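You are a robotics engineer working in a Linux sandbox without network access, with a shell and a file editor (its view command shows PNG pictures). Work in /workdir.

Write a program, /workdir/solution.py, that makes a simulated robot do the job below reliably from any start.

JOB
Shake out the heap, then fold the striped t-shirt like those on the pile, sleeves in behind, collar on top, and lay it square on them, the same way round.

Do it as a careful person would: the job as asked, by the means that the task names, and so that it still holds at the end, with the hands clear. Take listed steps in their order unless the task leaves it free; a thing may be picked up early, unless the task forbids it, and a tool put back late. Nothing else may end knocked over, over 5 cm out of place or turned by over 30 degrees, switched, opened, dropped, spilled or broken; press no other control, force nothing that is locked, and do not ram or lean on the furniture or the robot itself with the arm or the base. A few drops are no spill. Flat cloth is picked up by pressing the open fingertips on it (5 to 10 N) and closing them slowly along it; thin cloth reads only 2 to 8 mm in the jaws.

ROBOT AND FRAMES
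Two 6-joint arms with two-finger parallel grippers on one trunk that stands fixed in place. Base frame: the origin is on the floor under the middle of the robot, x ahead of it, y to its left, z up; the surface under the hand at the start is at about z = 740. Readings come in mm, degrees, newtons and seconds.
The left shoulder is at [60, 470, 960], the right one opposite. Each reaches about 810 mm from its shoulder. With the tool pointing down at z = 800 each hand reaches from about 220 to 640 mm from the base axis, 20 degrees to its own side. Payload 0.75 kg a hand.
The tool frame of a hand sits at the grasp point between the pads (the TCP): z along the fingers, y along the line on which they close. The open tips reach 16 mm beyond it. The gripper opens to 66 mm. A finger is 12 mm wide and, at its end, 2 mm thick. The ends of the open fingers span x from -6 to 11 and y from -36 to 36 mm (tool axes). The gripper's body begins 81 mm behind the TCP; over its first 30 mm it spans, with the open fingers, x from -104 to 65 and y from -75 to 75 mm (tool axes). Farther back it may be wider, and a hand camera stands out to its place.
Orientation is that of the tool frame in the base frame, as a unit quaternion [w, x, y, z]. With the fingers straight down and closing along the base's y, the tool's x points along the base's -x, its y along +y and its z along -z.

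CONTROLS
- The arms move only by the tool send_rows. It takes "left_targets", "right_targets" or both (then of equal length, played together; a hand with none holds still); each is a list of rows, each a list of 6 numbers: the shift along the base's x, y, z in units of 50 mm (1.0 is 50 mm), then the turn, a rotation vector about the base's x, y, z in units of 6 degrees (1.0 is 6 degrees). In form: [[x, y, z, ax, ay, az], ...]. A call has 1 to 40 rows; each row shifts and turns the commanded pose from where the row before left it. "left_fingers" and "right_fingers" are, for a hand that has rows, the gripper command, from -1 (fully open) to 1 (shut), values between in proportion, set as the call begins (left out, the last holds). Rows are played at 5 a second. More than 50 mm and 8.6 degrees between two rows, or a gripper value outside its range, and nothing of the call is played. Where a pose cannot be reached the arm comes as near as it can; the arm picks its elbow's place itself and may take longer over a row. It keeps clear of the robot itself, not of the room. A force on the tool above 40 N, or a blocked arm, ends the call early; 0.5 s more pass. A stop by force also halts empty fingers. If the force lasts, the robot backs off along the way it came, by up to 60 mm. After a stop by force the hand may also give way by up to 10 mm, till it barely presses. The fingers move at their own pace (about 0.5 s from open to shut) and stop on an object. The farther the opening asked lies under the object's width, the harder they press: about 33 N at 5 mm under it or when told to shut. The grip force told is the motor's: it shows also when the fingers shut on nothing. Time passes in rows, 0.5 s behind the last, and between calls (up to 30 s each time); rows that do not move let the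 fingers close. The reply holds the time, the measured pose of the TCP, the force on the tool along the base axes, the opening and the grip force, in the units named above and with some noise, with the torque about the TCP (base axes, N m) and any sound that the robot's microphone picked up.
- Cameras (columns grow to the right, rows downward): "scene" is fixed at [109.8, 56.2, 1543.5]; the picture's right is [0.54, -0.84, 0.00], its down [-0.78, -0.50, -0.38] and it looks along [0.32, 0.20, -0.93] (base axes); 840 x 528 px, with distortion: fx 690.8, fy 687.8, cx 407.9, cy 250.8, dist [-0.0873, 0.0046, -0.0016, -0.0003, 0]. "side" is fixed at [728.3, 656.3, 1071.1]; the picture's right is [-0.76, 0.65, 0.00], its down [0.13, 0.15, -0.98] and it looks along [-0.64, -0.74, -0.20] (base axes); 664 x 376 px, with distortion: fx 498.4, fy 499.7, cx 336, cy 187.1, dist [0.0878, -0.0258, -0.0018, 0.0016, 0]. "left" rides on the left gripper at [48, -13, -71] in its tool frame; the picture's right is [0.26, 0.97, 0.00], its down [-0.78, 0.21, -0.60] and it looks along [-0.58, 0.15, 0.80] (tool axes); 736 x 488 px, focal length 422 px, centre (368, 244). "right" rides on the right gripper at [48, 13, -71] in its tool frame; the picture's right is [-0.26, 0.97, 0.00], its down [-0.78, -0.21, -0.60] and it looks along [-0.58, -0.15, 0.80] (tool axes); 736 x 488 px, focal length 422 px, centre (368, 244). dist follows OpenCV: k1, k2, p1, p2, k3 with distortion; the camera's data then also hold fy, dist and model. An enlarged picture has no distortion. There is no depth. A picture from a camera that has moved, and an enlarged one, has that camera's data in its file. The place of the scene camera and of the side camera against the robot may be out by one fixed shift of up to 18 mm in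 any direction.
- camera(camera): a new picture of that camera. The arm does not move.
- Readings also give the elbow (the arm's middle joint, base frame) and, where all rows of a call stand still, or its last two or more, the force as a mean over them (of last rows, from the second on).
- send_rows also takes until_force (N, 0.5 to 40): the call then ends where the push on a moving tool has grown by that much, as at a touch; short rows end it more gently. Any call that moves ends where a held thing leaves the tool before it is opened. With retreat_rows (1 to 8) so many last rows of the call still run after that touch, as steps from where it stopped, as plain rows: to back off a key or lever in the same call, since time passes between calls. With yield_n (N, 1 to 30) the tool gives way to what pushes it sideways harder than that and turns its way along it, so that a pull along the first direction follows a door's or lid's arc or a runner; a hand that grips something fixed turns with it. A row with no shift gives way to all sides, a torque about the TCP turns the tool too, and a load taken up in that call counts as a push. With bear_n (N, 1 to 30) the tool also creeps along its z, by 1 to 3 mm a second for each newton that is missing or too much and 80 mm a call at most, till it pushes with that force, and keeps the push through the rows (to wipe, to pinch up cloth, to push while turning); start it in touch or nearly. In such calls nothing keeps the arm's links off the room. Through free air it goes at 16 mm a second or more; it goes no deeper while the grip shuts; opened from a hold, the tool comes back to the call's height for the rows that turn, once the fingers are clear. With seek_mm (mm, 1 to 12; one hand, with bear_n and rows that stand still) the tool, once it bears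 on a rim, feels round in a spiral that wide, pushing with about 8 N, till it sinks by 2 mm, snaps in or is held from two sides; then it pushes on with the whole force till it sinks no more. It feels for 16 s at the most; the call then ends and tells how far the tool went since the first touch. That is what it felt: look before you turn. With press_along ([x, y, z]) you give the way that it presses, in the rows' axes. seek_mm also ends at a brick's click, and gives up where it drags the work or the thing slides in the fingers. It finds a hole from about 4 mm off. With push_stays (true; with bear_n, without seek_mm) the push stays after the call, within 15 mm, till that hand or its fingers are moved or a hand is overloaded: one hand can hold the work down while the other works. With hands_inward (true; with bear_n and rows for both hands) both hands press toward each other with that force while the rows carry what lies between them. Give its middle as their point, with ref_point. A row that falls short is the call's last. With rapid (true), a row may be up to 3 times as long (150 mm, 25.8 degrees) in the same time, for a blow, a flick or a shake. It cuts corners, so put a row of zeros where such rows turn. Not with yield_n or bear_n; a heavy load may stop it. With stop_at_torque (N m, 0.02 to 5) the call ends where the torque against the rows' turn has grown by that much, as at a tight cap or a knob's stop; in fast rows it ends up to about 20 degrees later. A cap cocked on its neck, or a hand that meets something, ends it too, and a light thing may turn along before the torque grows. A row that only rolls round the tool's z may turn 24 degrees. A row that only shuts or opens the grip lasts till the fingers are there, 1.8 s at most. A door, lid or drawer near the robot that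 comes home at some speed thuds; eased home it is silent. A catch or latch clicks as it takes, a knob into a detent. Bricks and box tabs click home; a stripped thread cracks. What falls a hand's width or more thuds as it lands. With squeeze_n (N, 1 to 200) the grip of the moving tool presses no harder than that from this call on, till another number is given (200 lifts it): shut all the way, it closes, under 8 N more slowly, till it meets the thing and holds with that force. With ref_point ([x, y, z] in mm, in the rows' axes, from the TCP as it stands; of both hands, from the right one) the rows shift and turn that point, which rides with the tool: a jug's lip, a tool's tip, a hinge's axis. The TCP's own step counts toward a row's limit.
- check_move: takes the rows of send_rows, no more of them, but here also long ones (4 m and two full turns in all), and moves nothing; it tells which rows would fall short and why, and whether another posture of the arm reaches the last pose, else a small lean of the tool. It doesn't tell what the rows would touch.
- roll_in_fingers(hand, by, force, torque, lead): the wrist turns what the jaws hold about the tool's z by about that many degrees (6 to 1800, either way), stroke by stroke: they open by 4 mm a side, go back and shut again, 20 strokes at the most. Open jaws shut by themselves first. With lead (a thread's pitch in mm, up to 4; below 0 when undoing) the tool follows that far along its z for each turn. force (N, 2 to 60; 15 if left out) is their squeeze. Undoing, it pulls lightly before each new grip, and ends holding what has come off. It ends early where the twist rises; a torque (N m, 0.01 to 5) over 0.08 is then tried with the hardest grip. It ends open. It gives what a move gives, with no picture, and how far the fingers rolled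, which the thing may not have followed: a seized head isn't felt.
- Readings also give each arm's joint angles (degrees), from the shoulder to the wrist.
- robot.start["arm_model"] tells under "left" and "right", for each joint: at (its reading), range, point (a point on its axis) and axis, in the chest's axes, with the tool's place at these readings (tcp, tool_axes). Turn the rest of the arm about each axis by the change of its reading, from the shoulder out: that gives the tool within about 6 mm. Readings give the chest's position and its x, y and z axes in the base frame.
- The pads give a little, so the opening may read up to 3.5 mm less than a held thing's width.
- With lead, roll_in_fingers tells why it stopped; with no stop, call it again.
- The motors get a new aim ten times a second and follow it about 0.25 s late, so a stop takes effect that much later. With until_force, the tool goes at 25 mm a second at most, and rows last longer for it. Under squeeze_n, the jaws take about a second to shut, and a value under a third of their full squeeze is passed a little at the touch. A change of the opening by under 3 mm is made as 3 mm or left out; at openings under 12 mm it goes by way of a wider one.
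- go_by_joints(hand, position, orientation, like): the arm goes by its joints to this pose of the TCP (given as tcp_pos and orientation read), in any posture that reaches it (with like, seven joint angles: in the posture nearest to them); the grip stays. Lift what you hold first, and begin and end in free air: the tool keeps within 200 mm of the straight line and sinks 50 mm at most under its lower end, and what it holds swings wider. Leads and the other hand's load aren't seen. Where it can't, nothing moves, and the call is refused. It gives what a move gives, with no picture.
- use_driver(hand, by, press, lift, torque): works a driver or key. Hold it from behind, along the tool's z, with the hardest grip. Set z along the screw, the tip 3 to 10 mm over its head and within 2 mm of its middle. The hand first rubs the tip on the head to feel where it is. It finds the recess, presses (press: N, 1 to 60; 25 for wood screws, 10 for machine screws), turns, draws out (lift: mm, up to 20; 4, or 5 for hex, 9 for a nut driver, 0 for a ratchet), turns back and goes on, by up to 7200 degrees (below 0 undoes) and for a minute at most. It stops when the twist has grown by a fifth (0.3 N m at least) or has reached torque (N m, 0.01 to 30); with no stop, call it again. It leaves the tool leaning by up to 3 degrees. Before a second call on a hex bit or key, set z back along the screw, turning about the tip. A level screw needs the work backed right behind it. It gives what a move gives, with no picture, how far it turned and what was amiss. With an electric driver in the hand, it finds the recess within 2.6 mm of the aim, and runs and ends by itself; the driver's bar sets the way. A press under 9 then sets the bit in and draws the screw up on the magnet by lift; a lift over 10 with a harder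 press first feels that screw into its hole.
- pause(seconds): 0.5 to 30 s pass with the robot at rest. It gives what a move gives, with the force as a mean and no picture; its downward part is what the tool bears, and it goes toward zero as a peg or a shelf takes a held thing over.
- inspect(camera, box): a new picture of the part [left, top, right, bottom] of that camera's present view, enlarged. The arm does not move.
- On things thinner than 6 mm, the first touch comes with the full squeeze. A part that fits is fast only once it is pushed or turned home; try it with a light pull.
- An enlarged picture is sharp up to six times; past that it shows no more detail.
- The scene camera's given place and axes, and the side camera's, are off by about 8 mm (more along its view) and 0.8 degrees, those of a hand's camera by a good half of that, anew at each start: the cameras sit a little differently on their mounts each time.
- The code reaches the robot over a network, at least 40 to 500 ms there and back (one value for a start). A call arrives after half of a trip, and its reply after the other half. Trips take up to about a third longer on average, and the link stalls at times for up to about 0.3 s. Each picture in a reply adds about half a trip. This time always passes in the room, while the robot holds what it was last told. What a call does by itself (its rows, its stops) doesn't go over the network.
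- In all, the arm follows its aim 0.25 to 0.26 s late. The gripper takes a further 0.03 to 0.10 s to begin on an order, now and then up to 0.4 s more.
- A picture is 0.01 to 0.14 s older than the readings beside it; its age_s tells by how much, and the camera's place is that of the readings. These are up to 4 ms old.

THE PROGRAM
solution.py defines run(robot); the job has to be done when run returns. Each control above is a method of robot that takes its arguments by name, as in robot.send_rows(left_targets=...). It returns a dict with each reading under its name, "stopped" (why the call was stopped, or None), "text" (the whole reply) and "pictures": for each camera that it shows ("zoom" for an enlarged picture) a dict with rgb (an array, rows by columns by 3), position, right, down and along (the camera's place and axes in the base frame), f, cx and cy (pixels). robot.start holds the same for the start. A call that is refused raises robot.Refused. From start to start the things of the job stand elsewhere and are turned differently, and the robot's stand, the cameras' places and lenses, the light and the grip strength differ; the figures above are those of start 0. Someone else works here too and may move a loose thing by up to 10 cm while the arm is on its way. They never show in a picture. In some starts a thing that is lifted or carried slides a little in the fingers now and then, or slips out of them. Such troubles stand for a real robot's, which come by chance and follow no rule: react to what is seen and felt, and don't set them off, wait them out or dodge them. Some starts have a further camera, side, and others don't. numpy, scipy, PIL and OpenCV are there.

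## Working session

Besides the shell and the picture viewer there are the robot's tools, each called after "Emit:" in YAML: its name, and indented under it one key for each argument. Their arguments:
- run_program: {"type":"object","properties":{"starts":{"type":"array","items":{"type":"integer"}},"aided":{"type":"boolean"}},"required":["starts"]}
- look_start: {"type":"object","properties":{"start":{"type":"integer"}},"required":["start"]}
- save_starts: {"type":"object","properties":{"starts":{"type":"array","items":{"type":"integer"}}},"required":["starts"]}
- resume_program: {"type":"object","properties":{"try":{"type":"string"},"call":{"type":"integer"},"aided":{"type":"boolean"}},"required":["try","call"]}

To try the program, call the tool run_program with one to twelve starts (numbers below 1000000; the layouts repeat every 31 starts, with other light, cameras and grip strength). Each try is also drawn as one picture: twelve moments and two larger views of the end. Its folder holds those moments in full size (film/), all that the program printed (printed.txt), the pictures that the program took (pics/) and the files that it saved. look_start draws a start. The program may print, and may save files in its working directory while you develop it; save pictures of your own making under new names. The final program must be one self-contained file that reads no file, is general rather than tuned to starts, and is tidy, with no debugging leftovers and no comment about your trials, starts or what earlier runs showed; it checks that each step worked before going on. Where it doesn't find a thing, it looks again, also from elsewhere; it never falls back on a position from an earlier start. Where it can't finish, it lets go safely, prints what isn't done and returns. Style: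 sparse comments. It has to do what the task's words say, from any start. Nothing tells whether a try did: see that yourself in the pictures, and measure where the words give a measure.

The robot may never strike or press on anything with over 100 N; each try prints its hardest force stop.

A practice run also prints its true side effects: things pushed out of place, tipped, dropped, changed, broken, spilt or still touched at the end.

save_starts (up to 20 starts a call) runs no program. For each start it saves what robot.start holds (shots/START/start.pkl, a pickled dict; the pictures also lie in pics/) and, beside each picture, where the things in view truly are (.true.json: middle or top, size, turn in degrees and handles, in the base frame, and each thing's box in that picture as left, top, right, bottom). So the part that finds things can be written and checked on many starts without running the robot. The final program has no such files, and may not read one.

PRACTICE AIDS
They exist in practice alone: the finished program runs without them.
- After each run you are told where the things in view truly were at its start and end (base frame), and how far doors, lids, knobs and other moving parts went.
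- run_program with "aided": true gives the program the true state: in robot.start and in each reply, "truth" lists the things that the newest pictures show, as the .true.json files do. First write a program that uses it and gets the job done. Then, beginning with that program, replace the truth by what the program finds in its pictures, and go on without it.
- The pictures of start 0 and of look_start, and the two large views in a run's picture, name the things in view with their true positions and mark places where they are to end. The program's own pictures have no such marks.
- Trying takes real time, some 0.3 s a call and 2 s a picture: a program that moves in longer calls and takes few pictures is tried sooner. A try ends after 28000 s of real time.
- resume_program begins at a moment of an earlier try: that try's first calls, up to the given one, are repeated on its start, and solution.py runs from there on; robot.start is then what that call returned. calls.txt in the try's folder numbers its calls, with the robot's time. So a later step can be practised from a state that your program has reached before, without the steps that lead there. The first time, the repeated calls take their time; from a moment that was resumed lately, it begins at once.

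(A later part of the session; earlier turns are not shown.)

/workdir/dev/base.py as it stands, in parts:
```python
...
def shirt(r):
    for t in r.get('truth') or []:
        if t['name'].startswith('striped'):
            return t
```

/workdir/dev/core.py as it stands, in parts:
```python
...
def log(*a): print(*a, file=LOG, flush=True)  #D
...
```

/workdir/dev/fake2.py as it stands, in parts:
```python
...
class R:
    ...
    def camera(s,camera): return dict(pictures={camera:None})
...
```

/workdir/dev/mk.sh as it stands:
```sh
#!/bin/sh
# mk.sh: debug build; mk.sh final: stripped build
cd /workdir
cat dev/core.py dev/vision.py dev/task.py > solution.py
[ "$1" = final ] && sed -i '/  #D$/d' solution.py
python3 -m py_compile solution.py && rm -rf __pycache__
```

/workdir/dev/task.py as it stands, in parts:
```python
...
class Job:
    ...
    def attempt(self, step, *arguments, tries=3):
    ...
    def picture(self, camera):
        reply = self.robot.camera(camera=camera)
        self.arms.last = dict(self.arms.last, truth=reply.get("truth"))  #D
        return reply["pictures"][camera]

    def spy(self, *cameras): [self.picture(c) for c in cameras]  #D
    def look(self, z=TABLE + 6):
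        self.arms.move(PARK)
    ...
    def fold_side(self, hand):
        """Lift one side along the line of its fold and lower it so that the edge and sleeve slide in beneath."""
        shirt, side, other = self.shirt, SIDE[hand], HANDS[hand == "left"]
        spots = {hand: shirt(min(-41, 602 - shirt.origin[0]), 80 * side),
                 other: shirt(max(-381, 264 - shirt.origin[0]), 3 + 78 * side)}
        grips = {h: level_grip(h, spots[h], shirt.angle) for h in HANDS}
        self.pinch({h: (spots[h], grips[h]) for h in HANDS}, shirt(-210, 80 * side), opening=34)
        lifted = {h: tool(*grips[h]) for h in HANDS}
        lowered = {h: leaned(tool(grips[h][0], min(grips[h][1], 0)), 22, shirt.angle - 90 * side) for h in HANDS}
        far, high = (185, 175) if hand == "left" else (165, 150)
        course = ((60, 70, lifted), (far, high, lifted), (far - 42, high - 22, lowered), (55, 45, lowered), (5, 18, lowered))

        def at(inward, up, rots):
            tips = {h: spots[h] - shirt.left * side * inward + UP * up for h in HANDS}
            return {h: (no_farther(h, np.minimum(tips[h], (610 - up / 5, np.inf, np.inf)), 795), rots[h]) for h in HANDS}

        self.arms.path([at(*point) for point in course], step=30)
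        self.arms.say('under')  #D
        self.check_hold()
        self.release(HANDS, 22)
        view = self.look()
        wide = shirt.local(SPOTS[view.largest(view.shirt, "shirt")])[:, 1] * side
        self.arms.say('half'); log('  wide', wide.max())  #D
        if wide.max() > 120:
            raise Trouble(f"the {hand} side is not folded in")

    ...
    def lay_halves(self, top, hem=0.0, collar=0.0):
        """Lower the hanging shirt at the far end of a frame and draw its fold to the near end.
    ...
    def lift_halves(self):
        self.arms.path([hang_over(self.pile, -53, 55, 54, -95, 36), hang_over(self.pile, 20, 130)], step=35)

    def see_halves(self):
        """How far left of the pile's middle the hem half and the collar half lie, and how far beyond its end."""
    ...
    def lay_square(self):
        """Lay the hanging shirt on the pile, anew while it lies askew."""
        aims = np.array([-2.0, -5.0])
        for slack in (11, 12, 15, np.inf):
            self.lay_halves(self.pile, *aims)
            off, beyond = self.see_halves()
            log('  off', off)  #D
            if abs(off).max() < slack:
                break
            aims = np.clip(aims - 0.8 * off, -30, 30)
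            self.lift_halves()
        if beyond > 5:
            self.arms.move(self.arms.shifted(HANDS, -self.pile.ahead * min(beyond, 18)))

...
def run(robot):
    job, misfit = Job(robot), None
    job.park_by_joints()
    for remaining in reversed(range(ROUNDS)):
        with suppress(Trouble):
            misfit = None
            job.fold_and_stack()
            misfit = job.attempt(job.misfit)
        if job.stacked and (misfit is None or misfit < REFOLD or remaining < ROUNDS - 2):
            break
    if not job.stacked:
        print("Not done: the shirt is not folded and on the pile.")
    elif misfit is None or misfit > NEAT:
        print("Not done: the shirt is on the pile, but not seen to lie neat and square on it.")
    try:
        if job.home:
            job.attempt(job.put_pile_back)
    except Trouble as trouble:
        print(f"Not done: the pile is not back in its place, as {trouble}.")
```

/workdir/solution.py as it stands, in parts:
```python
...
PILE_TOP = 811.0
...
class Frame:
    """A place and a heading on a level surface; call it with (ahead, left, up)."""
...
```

View /workdir/view/m.jpg

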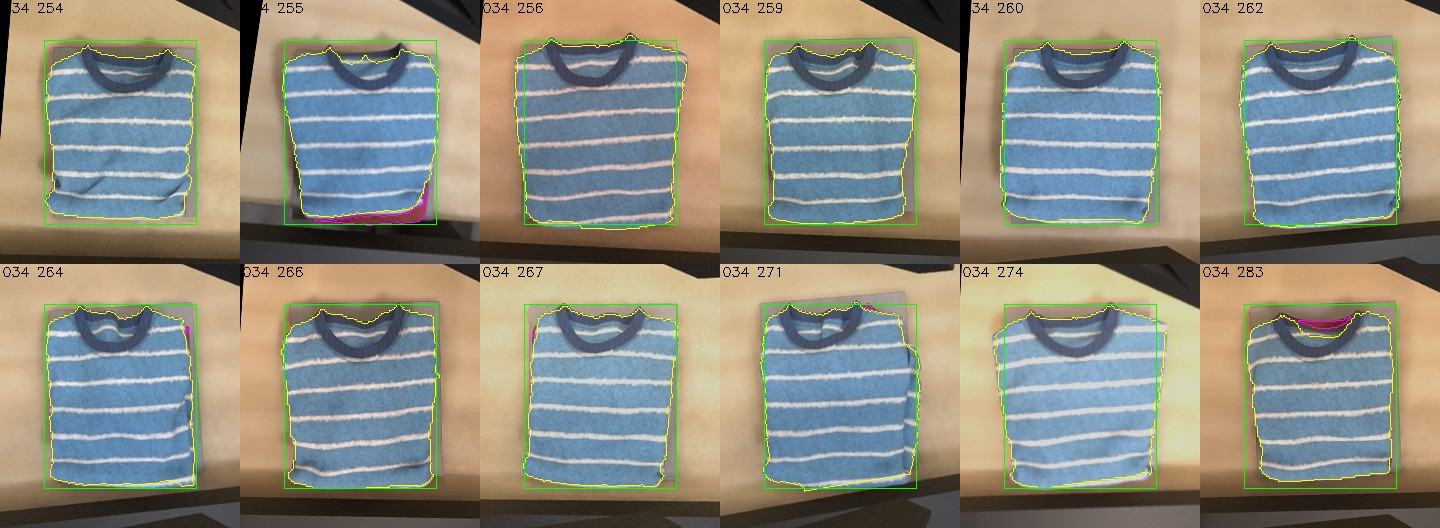

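```bash
cd /workdir && SC=0.5 python3 dev/show2.py 034 255,256,274,271 second,half,strip,bundle,bundle:side 1; for s in 255 256 274 271; do echo == $s; grep -E "^  (outline|shirt|wide|shift)|TROUBLE" runs/034_start$s/log.txt | cut -c1-200; done
```

```text
== 255
  shift [-9. -4.]
  outline (637,-1 @-1.1) hem 214.0 [158. 160. 162. 155.  -7.] [-156. -160. -160. -181. -173.]
  shirt (637,-5 @-1.7) -4.0
  wide 97.79918770712594
  wide 85.14199478960295
  outline (631,9 @-1.9) hem 208.0 [75. 78. 84. 84.  5.] [ -79.  -78.  -79.  -88. -100.]
  outline (631,9 @-1.9) hem 208.0 [75. 78. 84. 84.  3.] [ -79.  -78.  -79.  -88. -100.]
== 256
  shift [2. 1.]
  outline (632,-10 @-1.4) hem 218.0 [154. 158. 156. 192. 162.] [-152. -158. -156. -188. -170.]
  shirt (632,-19 @-2.7) -9.096195395013364
  wide 87.30979798807049
  wide 88.58781620112813
  outline (628,-19 @-3.2) hem 220.0 [76. 83. 87. 91. 85.] [-82. -83. -88. -87. -89.]
  outline (628,-19 @-3.2) hem 220.0 [76. 83. 87. 91. 85.] [-82. -83. -88. -87. -89.]
== 274
  shift [ -4. -12.]
  outline (634,27 @3.3) hem 216.0 [150. 155. 154. 179. 167.] [-152. -155. -157. -198. -167.]
  shirt (635,17 @1.8) -9.913935426156119
  wide 93.74670828901749
  wide 95.74307165539923
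  outline (626,17 @-0.3) hem 212.0 [80. 88. 93. 95. 92.] [-84. -90. -93. -89. -96.]
  outline (626,17 @-0.3) hem 212.0 [82. 88. 93. 95. 92.] [-84. -90. -93. -89. -96.]
== 271
  shift [-4.  2.]
  outline (646,9 @0.7) hem 218.0 [157. 158. 161. 184. 163.] [-157. -160. -160. -223. -145.]
  shirt (646,5 @0.1) -3.641698581767958
  wide 93.71378205650828
  wide 86.95310877008596
  outline (638,2 @-1.2) hem 216.0 [95. 91. 81. 89. 90.] [-89. -87. -85. -83. -84.]
  outline (638,2 @-1.2) hem 216.0 [93. 91. 81. 89. 90.] [-89. -87. -85. -83. -84.]
TROUBLE shake_out a move was cut short (stopped in row 3 (left hand): the held thing left the tool; the commanded pose is now the measured one)
  shift [2. 5.]
TROUBLE spread the hem's corners are still folded under
  shift [4. 5.]
  outline (648,22 @1.3) hem 226.0 [140. 158. 154. 172. 156.] [-154. -156. -157. -211. -188.]
  shirt (648,40 @4.0) 17.917376892820258
  wide 90.90326416120578
  wide 80.20919195824919
  outline (644,46 @4.7) hem 216.0 [80. 78. 80. 81. 81.] [-82. -79. -79. -80. -85.]
  outline (644,46 @4.6) hem 216.0 [80. 77. 82. 81. 81.] [-82. -79. -79. -80. -85.]
```

View /workdir/view/m.jpg

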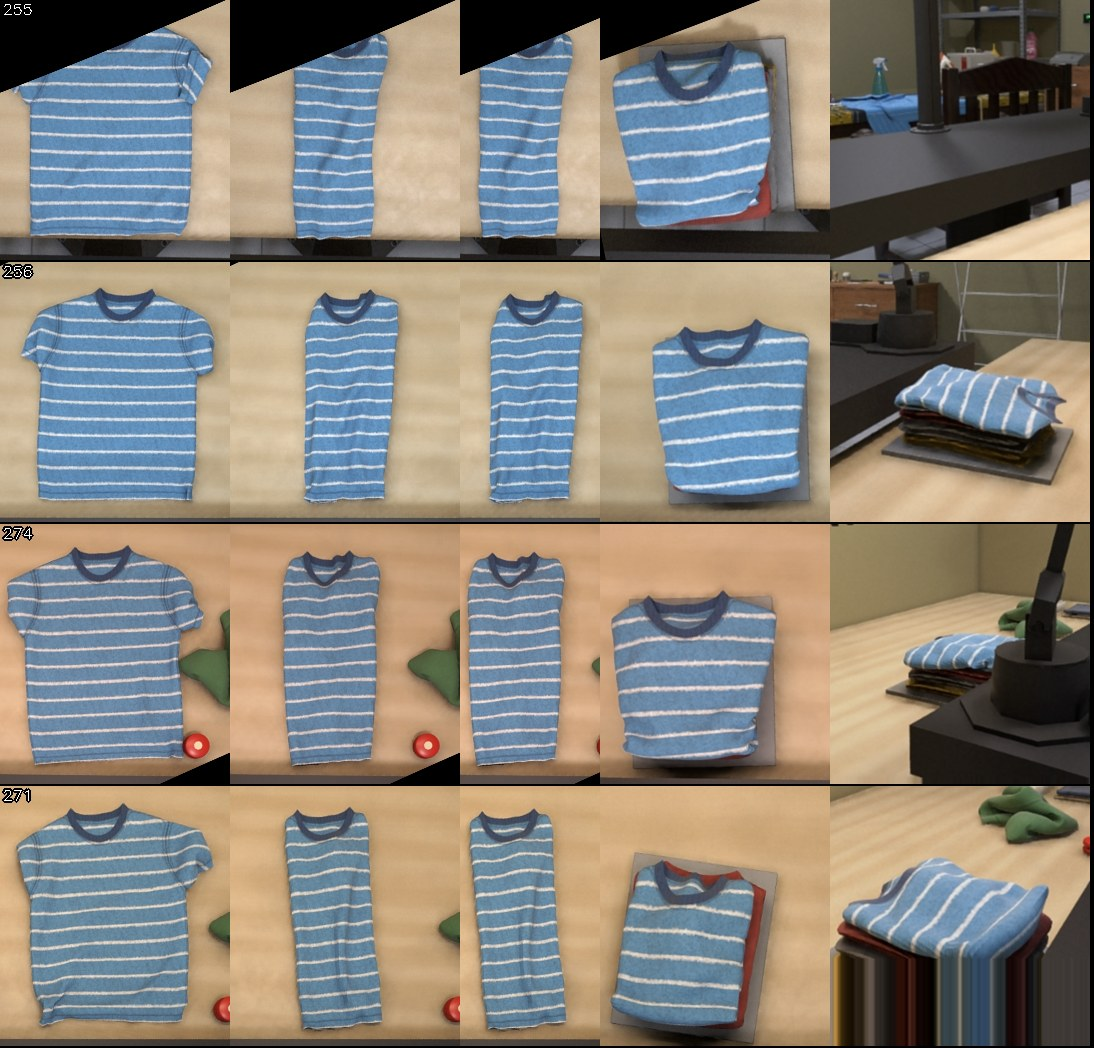

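```bash
cd /workdir && ls runs/034_start255; cat runs/034_start255/printed.txt; python3 - <<'E'
import glob,re,numpy as np
def nums(s): return np.array([float(x) for x in re.findall(r'-?\d+\.?\d*',s)])
R=[]
for d in sorted(glob.glob('runs/03[1-4]_*')):
    L=open(d+'/log.txt').read().split('\n')
    B=[i for i,l in enumerate(L) if l.startswith('BUNDLE')]
    if not B: continue
    b=nums(L[B[0]]); o=[l for l in L[:B[0]] if l.startswith('  outline')]
    s=nums(o[-1].replace('nan','0')); mk=[l for l in L[:B[0]] if l.startswith('  marks')]
    print(d[5:], 'pile',b[:3],'size',b[3:5],'bare',b[5:9],'col %.0f'%b[9] if len(b)>10 else None,'strip w',s[4:9]-s[9:14],'len',s[0]-s[3], mk[-1][8:] if mk else '')
    R.append(b[3:5])
R=np.array(R); print(R.mean(0),R.std(0))
E
```

```text
calls.txt
film
film.png
log.txt
pics
printed.txt
solution.py
031_start200 pile [309.  216.   -3.6] size [234. 197.] bare [ 0.  0. -0. -0.] col 2 strip w [156. 162. 166. 166. 178.] len 420.0 {'collar': 3, 'left': 3, 'right': 10} end 112
031_start201 pile [336.  228.    3.1] size [229. 198.] bare [0. 0. 0. 0.] col -8 strip w [188. 186. 189. 146.   0.] len 423.0 {'collar': 2, 'left': 4, 'right': 5} end 130
031_start204 pile [331.  219.    1.7] size [218. 184.] bare [ 0.  0. -0. -0.] col 3 strip w [166. 162. 160. 178. 184.] len 418.0 {'left': -6, 'right': -2} end 106
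031_start205 pile [322.  220.   -3.9] size [229. 188.] bare [ 0.  0.  0. -0.] col -13 strip w [174. 180. 176. 166. 158.] len 420.0 {'left': -4, 'right': 8} end 108
031_start209 pile [315.  239.   -9.4] size [213. 195.] bare [ 0.  0.  7. -0.] col 13 strip w [193. 201. 187. 181. 170.] len 432.0 {'collar': 12, 'left': -2, 'right': 3} end 102
031_start210 pile [335.  231.    2.2] size [222. 206.] bare [-9.  0.  0. -0.] col -10 strip w [184. 185. 184. 183. 146.] len 423.0 {'collar': 4, 'left': 6, 'right': 9} end 125
031_start212 pile [327.  247.    0.9] size [231. 209.] bare [ 0.  0.  0. -0.] col 14 strip w [161. 173. 181. 186. 197.] len 412.0 {'collar': 5, 'left': 2, 'right': -19} end 117
031_start213 pile [343.  198.    8.3] size [213. 186.] bare [ 0.  0.  0. -0.] col 8 strip w [154. 162. 150. 176. 172.] len 414.0 {'collar': 11, 'left': 2, 'right': 2} end 114
031_start220 pile [326.  224.   -8.7] size [240. 191.] bare [ 0.  0. -0. -0.] col 7 strip w [179. 175. 173. 161. 158.] len 423.0 {'collar': 3, 'left': -2, 'right': 15} end 115
032_start230 pile [316.  215.   -7.8] size [224. 197.] bare [ 0.  0. -0. -0.] col -2 strip w [154. 164. 164. 180. 160.] len 426.0 {'collar': -3, 'left': 8, 'right': 6} end 112
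032_start231 pile [309. 229.  -4.] size [233. 204.] bare [ 0.  0. -0. -0.] col 19 strip w [159. 167. 155. 191. 187.] len 418.0 {'collar': 15, 'left': 8, 'right': -12} end 110
032_start232 pile [327.  216.    2.2] size [219. 201.] bare [ 0.  0. -0. -0.] col -5 strip w [174. 171. 163. 170. 116.] len 423.0 {'collar': 2, 'left': -7, 'right': -3} end 115
032_start233 pile [317.  253.   -4.8] size [228. 181.] bare [ 0. -0. -0. -0.] col -2 strip w [173. 163. 160. 174. 162.] len 428.0 {'collar': 0, 'left': 3, 'right': 11} end 113
032_start234 pile [375.  223.    1.6] size [203. 179.] bare [ 0.  0.  1. -0.] None strip w [170. 182. 180. 184.   0.] len 423.0 {'left': -6, 'right': -3} end 101
032_start235 pile [326.  226.    0.4] size [216. 164.] bare [ 0. -6.  1. -0.] col 5 strip w [160. 162. 162. 180. 187.] len 418.0 {'left': -7, 'right': 17} end 106
032_start236 pile [328. 219.  -4.] size [222. 191.] bare [ 0.  0.  1. -0.] col 8 strip w [184. 178. 170. 168. 170.] len 426.0 {'left': 0, 'right': 6} end 103
032_start237 pile [340.  222.   -3.1] size [220. 170.] bare [0. 0. 3. 5.] col 23 strip w [166. 170. 164. 178. 174.] len 430.0 {'collar': 18, 'left': -16, 'right': 3} end 108
032_start238 pile [341.  240.    4.2] size [230. 189.] bare [ 0.  0. -0. -0.] col -5 strip w [176. 184. 180. 190. 177.] len 426.0 {'collar': 0, 'left': 1, 'right': 2} end 112
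032_start239 pile [341.  213.    2.7] size [220. 193.] bare [ 0.  0.  0. -0.] col -4 strip w [170. 164. 164. 175. 184.] len 422.0 {'collar': -4, 'left': 2, 'right': -6} end 117
032_start240 pile [317.  232.   -8.1] size [227. 187.] bare [ 0.  0.  5. -0.] col 2 strip w [177. 177. 172. 167. 174.] len 430.0 {'collar': 1, 'left': -3, 'right': 1} end 101
032_start241 pile [341.  231.    2.7] size [220. 205.] bare [0. 0. 0. 0.] col 1 strip w [181. 181. 177. 171. 173.] len 426.0 {'collar': 6, 'left': 0, 'right': -3} end 104
033_start242 pile [339.  224.    1.3] size [218. 180.] bare [ 0.  0. -0. -0.] col -8 strip w [158. 158. 158. 157. 156.] len 424.0 {'collar': -7, 'left': -4, 'right': 6} end 113
033_start243 pile [3.16e+02 2.30e+02 2.00e-01] size [214. 192.] bare [-4.  0. -0. -0.] col 12 strip w [160. 160. 153. 177. 187.] len 428.0 {'collar': 10, 'left': 4, 'right': -1} end 122
033_start244 pile [307.  213.   10.7] size [217. 185.] bare [ 0. -2. -0. -0.] col -4 strip w [155. 154. 164. 195. 182.] len 420.0 {'collar': 4, 'left': 5, 'right': 12} end 107
033_start245 pile [3.31e+02 2.15e+02 3.00e-01] size [222. 190.] bare [ 0.  0.  0. -0.] col -6 strip w [152. 166. 167. 179. 182.] len 420.0 {'collar': -2, 'left': 9, 'right': 4} end 117
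033_start246 pile [338.  206.    4.1] size [212. 183.] bare [-13.   0.   0.  -0.] col 2 strip w [174. 169. 164. 156. 118.] len 423.0 {'collar': 0, 'left': 2, 'right': 0} end 132
033_start247 pile [306.  232.   -6.1] size [238. 182.] bare [ 0.  0.  0. -0.] col 18 strip w [165. 168. 169. 167. 169.] len 418.0 {'collar': 11, 'left': -7, 'right': 16} end 114
033_start248 pile [324.  234.   -3.6] size [213. 212.] bare [ 0.  0. -0. -0.] col 7 strip w [157. 167. 174. 185. 174.] len 423.0 {'collar': -2, 'left': 2, 'right': -19} end 106
033_start249 pile [321.  243.   -1.7] size [228. 191.] bare [ 0.  0.  0. -0.] col 16 strip w [171. 174. 172. 165. 174.] len 416.0 {'left': 9, 'right': 3} end 122
033_start250 pile [329.  223.   -1.9] size [237. 184.] bare [ 0. -4. -0. -0.] col -12 strip w [173. 172. 173. 166.   0.] len 423.0 {'collar': -3, 'left': -3, 'right': 15} end 123
033_start251 pile [348.  241.   -5.3] size [226. 188.] bare [ 0.  0.  1. -0.] col -7 strip w [182. 175. 166. 156. 146.] len 430.0 {'right': 7} end 102
033_start252 pile [321.  204.   -1.2] size [228. 177.] bare [ 0.  0. -0.  5.] col 1 strip w [167. 168. 165. 193. 178.] len 416.0 {'collar': -4, 'left': -16, 'right': 3} end 111
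033_start253 pile [331.  231.   -0.4] size [217. 174.] bare [ 0.  0. -0. -0.] col -6 strip w [163. 163. 164. 161.  17.] len 423.0 {'collar': -2, 'left': -2, 'right': 11} end 115
034_start254 pile [359.  226.    1.2] size [212. 185.] bare [ 0.  0. -0. -0.] col -9 strip w [180. 180. 174. 174. 176.] len 423.0 {'collar': -5, 'left': 2, 'right': 4} end 114
034_start255 pile [338. 237.   5.] size [209. 193.] bare [-10.   0.  -0.  -0.] col -7 strip w [154. 156. 163. 172. 103.] len 423.0 {'collar': -5, 'left': 14, 'right': -5} end 129
034_start256 pile [333.  198.    1.7] size [238. 212.] bare [ 0.  0. -0. -0.] col 12 strip w [158. 166. 175. 178. 174.] len 408.0 {'collar': 8, 'left': 7, 'right': -12} end 124
034_start259 pile [326. 219.   2.] size [224. 187.] bare [ 0.  0. -0. -0.] col 10 strip w [160. 164. 168. 176. 192.] len 422.0 {'collar': 7, 'left': -2, 'right': -4} end 112
034_start260 pile [361.  239.    0.4] size [221. 199.] bare [ 0.  0. -0. -0.] col -4 strip w [166. 183. 182. 180. 180.] len 426.0 {'collar': -1, 'left': 8, 'right': -4} end 119
034_start262 pile [313.  205.   -4.8] size [232. 200.] bare [ 0.  0.  0. -0.] col 11 strip w [157. 170. 177. 180. 193.] len 418.0 {'collar': 12, 'left': 7, 'right': 0} end 119
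034_start264 pile [318.  229.   -4.1] size [221. 184.] bare [ 0.  0. -0. -0.] col 9 strip w [168. 174. 176. 178. 184.] len 428.0 {'collar': 10, 'left': 5, 'right': 9} end 115
034_start266 pile [332.  227.    0.6] size [227. 194.] bare [ 0.  0. -0. -0.] col -1 strip w [172. 176. 176. 172. 180.] len 424.0 {'collar': 2, 'left': 2, 'right': 5} end 124
034_start267 pile [327.  211.   -2.4] size [223. 188.] bare [ 0.  0. -0. -0.] col 0 strip w [180. 176. 170. 162. 170.] len 418.0 {'collar': 0, 'left': -9, 'right': 1} end 111
034_start271 pile [319.  241.   -9.2] size [229. 196.] bare [ 0.  0.  1. -0.] col 37 strip w [182. 178. 166. 172. 174.] len 422.0 {'collar': 15, 'left': -3, 'right': -6} end 104
034_start274 pile [318.  242.   -0.6] size [225. 212.] bare [ 0.  0.  0. -0.] col 9 strip w [166. 178. 186. 184. 188.] len 414.0 {'collar': 0, 'left': 5, 'right': -24} end 124
034_start283 pile [327.  221.   -0.5] size [209. 182.] bare [ 0.  0. -0. -0.] col 3 strip w [160. 159. 161. 187. 185.] len 422.0 {'collar': 3, 'left': 2, 'right': 5} end 105
[222.91111111 190.77777778] [ 8.45858465 10.7639086 ]
```

```bash
cd /workdir && grep -n -A40 "^BUNDLE" runs/034_start259/log.txt | cut -c1-260; python3 - <<'E'
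import glob,re,numpy as np
def nums(s): return np.array([float(x) for x in re.findall(r'-?\d+\.?\d*',s)])
R=[]
for d in sorted(glob.glob('runs/03[1-4]_*')):
    L=open(d+'/log.txt').read().split('\n')
    B=[i for i,l in enumerate(L) if l.startswith('BUNDLE')]
    if not B: continue
    b=nums(L[B[0]]); o=[l for l in L[:B[0]] if l.startswith('  outline')]
    s=nums(o[-1].replace('nan','0')); mk=[l for l in L[:B[0]] if l.startswith('  marks')]
    R.append((b[0],b[1],b[2],s[0]-s[3],s[0],float(mk[-1].split()[-1])))
R=np.array(R); X=np.c_[np.ones(len(R)),R[:,:5]-R[:,:5].mean(0)]
c=np.linalg.lstsq(X,R[:,5],rcond=None)[0]; print(c, R[:,5].std(), (R[:,5]-X@c).std(), R.mean(0))
E
```

```text
52:BUNDLE (326,219 @2.0) size [224. 187.] bare [0. 0.] [-0. -0.] collar 9.62060337703474 fill 0.90
53-  push (326,219 @2.0) travel 385 turn -6 drift -10 offset 1 -> (323,604 @-3.7)
54-pushed t=198.3 real=1028 l:[312. 492. 743.] e[-0. -4. -3.] F[ 9. -9.  3.] w65.8 r:[ 330. -558. 1078.] e[-0.  2. -2.] F[-3.  2. -2.] w26.4
55-  pile [ 323.  604. 1151.] (297,625 @-3.7) None
56-  back (323,604 @-3.7) off [-38.  11.   0.]
57-  push (285,604 @-3.7) travel 78 turn 0 drift 18 offset -5 -> (308,682 @-3.7)
58-!! t=216.7 real=1054 l:[282. 508. 743.] e[-23. -65.  -3.] F[0. 2. 5.] w65.2 r:[ 330. -558. 1078.] e[-0.  2. -2.] F[-3.  1. -4.] w26.4
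59-    ['stopped in row 12 (left hand): the force on the tool passed its limit at 40 N (the readings are from after the stop); the commanded pose is now the measured one']
60-TROUBLE put_pile_back a move was cut short (stopped in row 12 (left hand): the force on the tool passed its limit at 40 N (the readings are from after the stop); the commanded pose is now the measured one)
61-  pile None (296,633 @-2.5) None
62-  push (296,633 @-2.5) travel 46 turn -1 drift 11 offset -19 -> (310,678 @-3.1)
63-pushed t=237.5 real=1079 l:[287. 565. 743.] e[-2. -6. -3.] F[-8. -8.  6.] w66.0 r:[ 330. -560. 1077.] e[-0.  0. -3.] F[-1.  1.  2.] w45.4
64-  push (310,678 @-3.1) travel -73 turn -1 drift 17 offset -36 -> (322,604 @-3.7)
65-pushed t=253.0 real=1099 l:[297. 723. 741.] e[-4.  9. -5.] F[ 4. 16.  5.] w65.8 r:[ 330. -560. 1077.] e[-0.  0. -3.] F[ 2. -0.  2.] w45.4
66-  pile [ 323.  604. 1151.] (318,628 @-3.7) None
67-  back (323,604 @-3.7) off [-17.  15.   0.]
68-  push (306,604 @-3.7) travel 45 turn 0 drift 10 offset -25 -> (319,649 @-3.7)
69-!! t=271.8 real=1120 l:[284. 521. 743.] e[ -7. -20.  -3.] F[9. 8. 2.] w65.8 r:[ 330. -560. 1076.] e[-0.  0. -4.] F[ 2. -0.  1.] w45.4
70-    ['stopped in row 12 (left hand): the force on the tool passed its limit at 40 N (the readings are from after the stop); the commanded pose is now the measured one']
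71-TROUBLE put_pile_back a move was cut short (stopped in row 12 (left hand): the force on the tool passed its limit at 40 N (the readings are from after the stop); the commanded pose is now the measured one)
72-  pile None (323,648 @-2.0) None
73-  push (323,648 @-2.0) travel -43 turn -2 drift 2 offset 3 -> (323,604 @-3.7)
74-pushed t=293.2 real=1139 l:[329. 722. 741.] e[-4.  9. -5.] F[ 6. 18.  6.] w65.6 r:[ 330. -560. 1076.] e[-0.  0. -4.] F[0. 0. 0.] w45.4
75-  pile [ 323.  604. 1151.] (328,625 @-3.7) None
76-  back (323,604 @-3.7) off [-7. 12.  0.]
77-end t=304.9 real=1151 l:[ 333.  561. 1072.] e[ 3.  1. -8.] F[13.  4.  7.] w66.0 r:[ 330. -560. 1076.] e[-0.  0. -4.] F[-0. -1. -0.] w45.4
[ 1.13666667e+02 -3.92008817e-02  6.55520873e-02  6.53550015e-01
 -3.19132672e-01 -1.12733203e-02] 8.033264176742437 7.29383119656363 [328.97777778 225.15555556  -0.92666667 422.06666667 636.64444444
 113.66666667]
```

```bash
cd /workdir && python3 - <<'E'
import glob,re,numpy as np
def nums(s): return np.array([float(x) for x in re.findall(r'-?\d+\.?\d*',s)])
R=[]
for d in sorted(glob.glob('runs/03[1-4]_*')):
    L=open(d+'/log.txt').read().split('\n')
    B=[i for i,l in enumerate(L) if l.startswith('BUNDLE')]
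    if not B: continue
    b=nums(L[B[0]]); o=[l for l in L[:B[0]] if l.startswith('  outline')]
    s=nums(o[-1].replace('nan','0')); mk=[l for l in L[:B[0]] if l.startswith('  marks')]
    aim=nums([l for l in L if l.startswith('  aim')][0]); off=nums([l for l in L if l.startswith('  off')][0])
    m=eval(mk[0][8:mk[0].index('}')+1])
    R.append((b[0],b[1],b[2],s[2],*(off-aim),m.get('collar',np.nan)-aim[1],m.get('left',np.nan)-aim.mean(),m.get('right',np.nan)-aim.mean(),len(mk)))
R=np.array(R); np.set_printoptions(suppress=True,precision=2,linewidth=200)
for k,n in zip(range(4,9),('hem','col','C','L','R')):
    ok=~np.isnan(R[:,k]); X=np.c_[np.ones(ok.sum()),R[ok,:4]-(330,225,0,0)]
    c=np.linalg.lstsq(X,R[ok,k],rcond=None)[0]; print(n,c, R[ok,k].std().round(1), (R[ok,k]-X@c).std().round(1))
print(np.bincount(R[:,-1].astype(int)))
print(R[np.argsort(R[:,2])].round(0))
E
```

```text
hem [ 4.   -0.01  0.12 -0.55  0.24] 7.6 6.9
col [ 4.8  -0.07  0.11 -0.44 -0.44] 7.2 6.3
C [ 4.23 -0.1  -0.   -0.4  -0.88] 9.0 8.0
L [ 2.22 -0.03  0.17  0.09 -0.36] 6.2 5.8
R [ 6.85 -0.02  0.1  -1.15  0.62] 11.5 10.1
[ 0 27 13  3  2]
[[315. 239.  -9.  -5.  12.  17.  20.   6.  19.   2.]
 [319. 241.  -9.  -1.  14.  17.  nan  12.  20.   3.]
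 [326. 224.  -9.  -4.   6.   4.   3.  -2.  15.   1.]
 [317. 232.  -8.  -3.  17.  14.  13.   6.  27.   2.]
 [316. 215.  -8.   1.   7.   1.  -3.   8.   6.   1.]
 [306. 232.  -6.  -4.   5.   8.  11.  -7.  16.   1.]
 [348. 241.  -5.  -1.  16.  16.  nan  nan  26.   2.]
 [317. 253.  -5.  -2.  16.  12.  10.   6.  25.   2.]
 [313. 205.  -5.  -2.   6.  14.  17.  10.   4.   1.]
 [318. 229.  -4.   0.  15.  21.  23.  12.  22.   2.]
 [328. 219.  -4.  -2.   3.   3.  nan   0.   6.   1.]
 [309. 229.  -4.  -5.  -6.  10.  15.   8. -12.   1.]
 [322. 220.  -4.  -1.   2.   2.  nan  -4.   8.   1.]
 [324. 234.  -4.   3.  10.   5.   2.   3.  17.   4.]
 [309. 216.  -4.  -2.   6.   4.   3.   3.  10.   1.]
 [340. 222.  -3.  -3.  11.  18.  22.  -2.  25.   3.]
 [327. 211.  -2.  -1.  -2.   4.   5.  -6.   4.   1.]
 [329. 223.  -2.  -3.  15.  11.   9.   5.  25.   2.]
 [321. 243.  -2.  -2.  12.  12.  nan  11.  13.   2.]
 [321. 204.  -1.  -2.  -7.  -5.  -4. -16.   3.   1.]
 [318. 242.  -1.  -0. -16.   2.   4.   2. -20.   4.]
 [327. 221.  -0.  -6.   6.   8.   8.   6.   8.   1.]
 [331. 231.  -0.   6.   4.   1.  -2.  -2.  11.   1.]
 [316. 230.   0.  -3.   9.  17.  22.  10.   9.   2.]
 [331. 215.   0.  -1.   7.   1.  -2.   9.   4.   1.]
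 [361. 239.   0.  -1.   4.   5.   4.  12.  -0.   1.]
 [326. 226.   0.  -0.   5.   5.  nan  -7.  17.   1.]
 [332. 227.   1.  -1.   6.   8.   7.   6.   8.   1.]
 [327. 247.   1.  -5. -10.   0.   2.   3. -16.   3.]
 [359. 226.   1.  -0.   5.   3.   0.   6.   8.   1.]
 [339. 224.   1.   1.  -1. -11. -18.  -5.   4.   2.]
 [375. 223.   2.   0.  -4.  -4.  nan  -6.  -3.   1.]
 [333. 198.   2.  -3. -12.  -1.   1.   0. -16.   2.]
 [331. 219.   2.   0.  -4.  -4.  nan  -6.  -2.   1.]
 [326. 219.   2.  -3.  -1.   8.  12.   2.  -0.   1.]
 [335. 231.   2.   2.   7.   5.   4.   6.   9.   1.]
 [327. 216.   2.   2.  -5.  -1.   2.  -7.  -3.   1.]
 [341. 231.   3.   3.  -1.   3.   6.   0.  -3.   1.]
 [341. 213.   3.   1.   8.  11.  13.   7.   9.   2.]
 [336. 228.   3.  -1.   5.   3.   2.   4.   5.   1.]
 [338. 206.   4.   1.   1.   0.   0.   2.   0.   1.]
 [341. 240.   4.   3.  11.  11.  nan   5.  17.   2.]
 [338. 237.   5.  -2.  -1. -10. -14.   6. -10.   2.]
 [343. 198.   8.  -1.   2.   7.  11.   2.   2.   1.]
 [307. 213.  11.  -2.   9.   6.   4.   5.  12.   1.]]
```

```bash
cd /workdir && cp dev/task.py dev/task_034.py && python3 - <<'E'
s=open('dev/task.py').read()
old=s[s.index('        aims = np.array([-2.0, -5.0])'):s.index('        if beyond > 5:')]
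new='''        aims, back = np.array([-3.0, -5.0]) + self.pile.angle / 2, 0.0
        for slack in (11, 12, 15, np.inf):
            self.lay_halves(Frame(self.pile(-back), self.pile.angle, PILE_TOP), *aims)
            off, beyond = self.see_halves()
            log('  off', off)  #D
            if max(*abs(off), beyond) < slack:
                break
            aims, back = np.clip(aims - 0.8 * off, -30, 30), np.clip(back + 0.8 * beyond, 0, 18)
            self.lift_halves()
'''
s=s.replace(old,new)
s=s.replace("-self.pile.ahead * min(beyond, 18)","-self.pile.ahead * min(beyond, 20 - back)")
s=s.replace("shirt(min(-41, 602 - shirt.origin[0]), 80 * side)","shirt(min(-41, 602 - shirt.origin[0]), 1.5 + 79.5 * side)")
s=s.replace("job.attempt(job.put_pile_back)","job.attempt(job.put_pile_back, tries=5)")
s=s.replace('''        reply = self.robot.camera(camera=camera)
        self.arms.last = dict(self.arms.last, truth=reply.get("truth"))  #D
        return reply["pictures"][camera]

    def spy(self, *cameras): [self.picture(c) for c in cameras]  #D
''','''        return self.robot.camera(camera=camera)["pictures"][camera]

''')
open('dev/task.py','w').write(s)
E
diff dev/task_034.py dev/task.py; dev/mk.sh; python3 dev/fake2.py 4 26 | cut -c1-200 | head; dev/mk.sh final; python3 -m pyflakes solution.py 2>&1 | head; wc -l solution.py; grep -n "#" solution.py; awk 'length>125' solution.py | wc -l; cat -s solution.py | diff - solution.py | head -30
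```

```text
121,123c121
<         reply = self.robot.camera(camera=camera)
<         self.arms.last = dict(self.arms.last, truth=reply.get("truth"))  #D
<         return reply["pictures"][camera]
---
>         return self.robot.camera(camera=camera)["pictures"][camera]
125d122
<     def spy(self, *cameras): [self.picture(c) for c in cameras]  #D
426c423
<         spots = {hand: shirt(min(-41, 602 - shirt.origin[0]), 80 * side),
---
>         spots = {hand: shirt(min(-41, 602 - shirt.origin[0]), 1.5 + 79.5 * side),
514c511
<         aims = np.array([-2.0, -5.0])
---
>         aims, back = np.array([-3.0, -5.0]) + self.pile.angle / 2, 0.0
516c513
<             self.lay_halves(self.pile, *aims)
---
>             self.lay_halves(Frame(self.pile(-back), self.pile.angle, PILE_TOP), *aims)
519c516
<             if abs(off).max() < slack:
---
>             if max(*abs(off), beyond) < slack:
521c518
<             aims = np.clip(aims - 0.8 * off, -30, 30)
---
>             aims, back = np.clip(aims - 0.8 * off, -30, 30), np.clip(back + 0.8 * beyond, 0, 18)
524c521
<             self.arms.move(self.arms.shifted(HANDS, -self.pile.ahead * min(beyond, 18)))
---
>             self.arms.move(self.arms.shifted(HANDS, -self.pile.ahead * min(beyond, 20 - back)))
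614c611
<             job.attempt(job.put_pile_back)
---
>             job.attempt(job.put_pile_back, tries=5)
4 calls 82 t 198 (388,488 @-16.0) [(374,445 @1.0), (346,219 @-0.7), (386,440 @-1.0), (385,484 @-16.3)]
26 calls 89 t 211 (364,568 @16.0) [(385,507 @3.1), (354,224 @-0.6), (371,504 @4.0), (362,565 @15.2)]
python3.13: No module named pyflakes
920 solution.py
199:        for _ in range(2):  # a stop halts the fingers too
241:    sound = wood & (red <= max(240, np.percentile(red[wood], 4)))  # overexposed wood looks too pale
558:            if self.pile and self.pushed_to:  # sideways, the fingertips knew better than the hand's camera
578:        steer = drift / 0.7  # the fingertips slip along the board a little
591:        # Fingertips that start sliding inward close before the shoulder dig in, so they get a run-up.
818:        if len(known) < 2:  # one mark alone may only mean a narrow or a wide shirt
0
22a23
> 
25a27
> 
28a31
> 
31a35
> 
34a39
> 
37a43
> 
40a47
> 
43a51
> 
46a55
> 
60a70,71
> 
> 
63a75
> 
67a80
> 
70a84
> 
83a98
> 
91a107
```

```bash
cd /workdir && cat dev/show2.py; head -20 runs/034_start255/calls.txt; ls runs/034_start255/pics | head -50; ls runs/034_start255/film
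```

```text
"""show2.py run starts tags: scene picture nearest before each log tag, rectified and shift-corrected via calls order."""
import sys,glob,json,cv2,numpy as np,os,re
run,starts,tags=sys.argv[1],sys.argv[2].split(','),sys.argv[3].split(','); per=int(sys.argv[4]) if len(sys.argv)>4 else 1; SC=float(os.environ.get('SC',0.42))
def proj(p,X):
    d=X-p['position']; x=d@p['right']/(d@p['along']); y=d@p['down']/(d@p['along'])
    k=p.get('dist',np.zeros(5)); r2=x*x+y*y; f=1+k[0]*r2+k[1]*r2*r2
    return np.stack([(x*f+2*k[2]*x*y+k[3]*(r2+2*x*x))*p['f']+p['cx'],(y*f+k[2]*(r2+2*y*y)+2*k[3]*x*y)*p.get('fy',p['f'])+p['cy']],-1)
WIN={'heap':(260,-260,745),'first':(260,-260,745),'second':(230,-230,745),'half':(230,-230,745),'strip':(140,-140,750),'crossed':(150,-150,755),'moved':(150,-150,755),'again':(370,60,830),'far':(150,-150,755),'over':(150,-150,755),'placed':(370,60,830),'bundle':(370,60,830),'rolled1':(370,60,830),'rolled2':(370,60,830),'end':(620,260,830)}
rows=[]
for s in starts:
    d=f'runs/{run}_start{s}'; calls=[l.split() for l in open(d+'/calls.txt') if re.match(r'\s*\d+ ',l)]; T=dict(zip([f for f in sorted(glob.glob(d+'/pics/*.png')) if '/000_' not in f],[float(c[1]) for c in calls if c[3]=='camera']))
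    L=open(d+'/log.txt').read().split('\n'); ims=[]
    for tag in tags:
        tag,_,cam=tag.partition(':'); cam=cam or 'scene'; y0,y1,z=WIN[tag]; h=int(520*SC); w=int((y0-y1)*SC); x0,x1=690,170
        if z>800: w=int(h*(y0-y1)/350); x0,x1=530,180
        if z==755: w=int(h*300/370); x0,x1=580,210
        if cam!='scene': w=h
        ts=[float(re.search(r't=([\d.]+)',l).group(1)) for l in L if l.startswith(tag+' ')]
        fs=[f for f in sorted(glob.glob(d+f'/pics/*_{cam}.png')) if ts and 0<=T.get(f,-9)-ts[-1]+.01<3]
        if not fs: ims.append(np.zeros((h,w,3),'u1')); continue
        f=fs[0]; im=cv2.imread(f); p={k:np.array(v) for k,v in json.load(open(f[:-4]+'.json')).items()}
        if cam=='scene':
            X,Y=np.meshgrid(np.linspace(x0,x1,h),np.linspace(y0,y1,w),indexing='ij'); uv=proj(p,np.stack([X,Y,X*0+z],-1)).astype('f4'); im=cv2.remap(im,uv[...,0],uv[...,1],cv2.INTER_AREA)
        else:
            hsv=cv2.cvtColor(im,cv2.COLOR_BGR2HSV); m=cv2.erode(((hsv[...,0]>85)&(hsv[...,0]<115)&(hsv[...,1]>60)&(hsv[...,2]>50)).astype('u1'),np.ones((3,3)))
            y,x=np.nonzero(m); im=cv2.resize(cv2.getRectSubPix(im,(260,260),(float(np.median(x)),float(np.median(y))) if len(x) else (300,200)),(w,h),interpolation=cv2.INTER_AREA)
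        im=np.clip(im*(215/max(1,np.percentile(im,97))),0,255).astype('u1')
        if not ims: cv2.putText(im,s,(2,14),0,0.5,(0,0,0),3);cv2.putText(im,s,(2,14),0,0.5,(255,255,255),1)
        ims.append(im)
    rows.append(np.pad(np.hstack(ims),((0,2),(0,4),(0,0))))
while len(rows)%per: rows.append(rows[0]*0)
cv2.imwrite('view/m.jpg',np.vstack([np.hstack(rows[i:i+per]) for i in range(0,len(rows),per)]),[cv2.IMWRITE_JPEG_QUALITY,88])
1 2.4 s go_by_joints
2 4.0 s go_by_joints
3 4.8 s send_rows
4 4.9 s camera
5 7.9 s send_rows
6 8.0 s camera
7 10.9 s send_rows
8 14.9 s send_rows
9 18.7 s send_rows
10 22.6 s send_rows
11 23.4 s go_by_joints
12 25.8 s send_rows
13 25.9 s camera
14 26.8 s send_rows
15 26.9 s camera
16 30.9 s send_rows
17 31.1 s camera
18 31.3 s camera
19 33.5 s send_rows
20 39.1 s send_rows
000_left.json
000_left.png
000_right.json
000_right.png
000_scene.json
000_scene.png
000_side.json
000_side.png
004_scene.json
004_scene.png
006_left.json
006_left.png
016_scene.json
016_scene.png
018_scene.json
018_scene.png
020_left.json
020_left.png
021_right.json
021_right.png
035_scene.json
035_scene.png
037_left.json
037_left.png
038_right.json
038_right.png
053_scene.json
053_scene.png
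063_scene.json
063_scene.png
072_scene.json
072_scene.png
074_scene.json
074_scene.png
076_scene.json
076_scene.png
084_scene.json
084_scene.png
086_scene.json
086_scene.png
094_scene.json
094_scene.png
098_scene.json
098_scene.png
103_scene.json
103_scene.png
104_side.json
104_side.png
106_left.json
106_left.png
00_0s.png
01_26s.png
02_33s.png
03_55s.png
04_76s.png
05_93s.png
06_114s.png
07_127s.png
08_144s.png
09_169s.png
10_198s.png
11_248s.png
```

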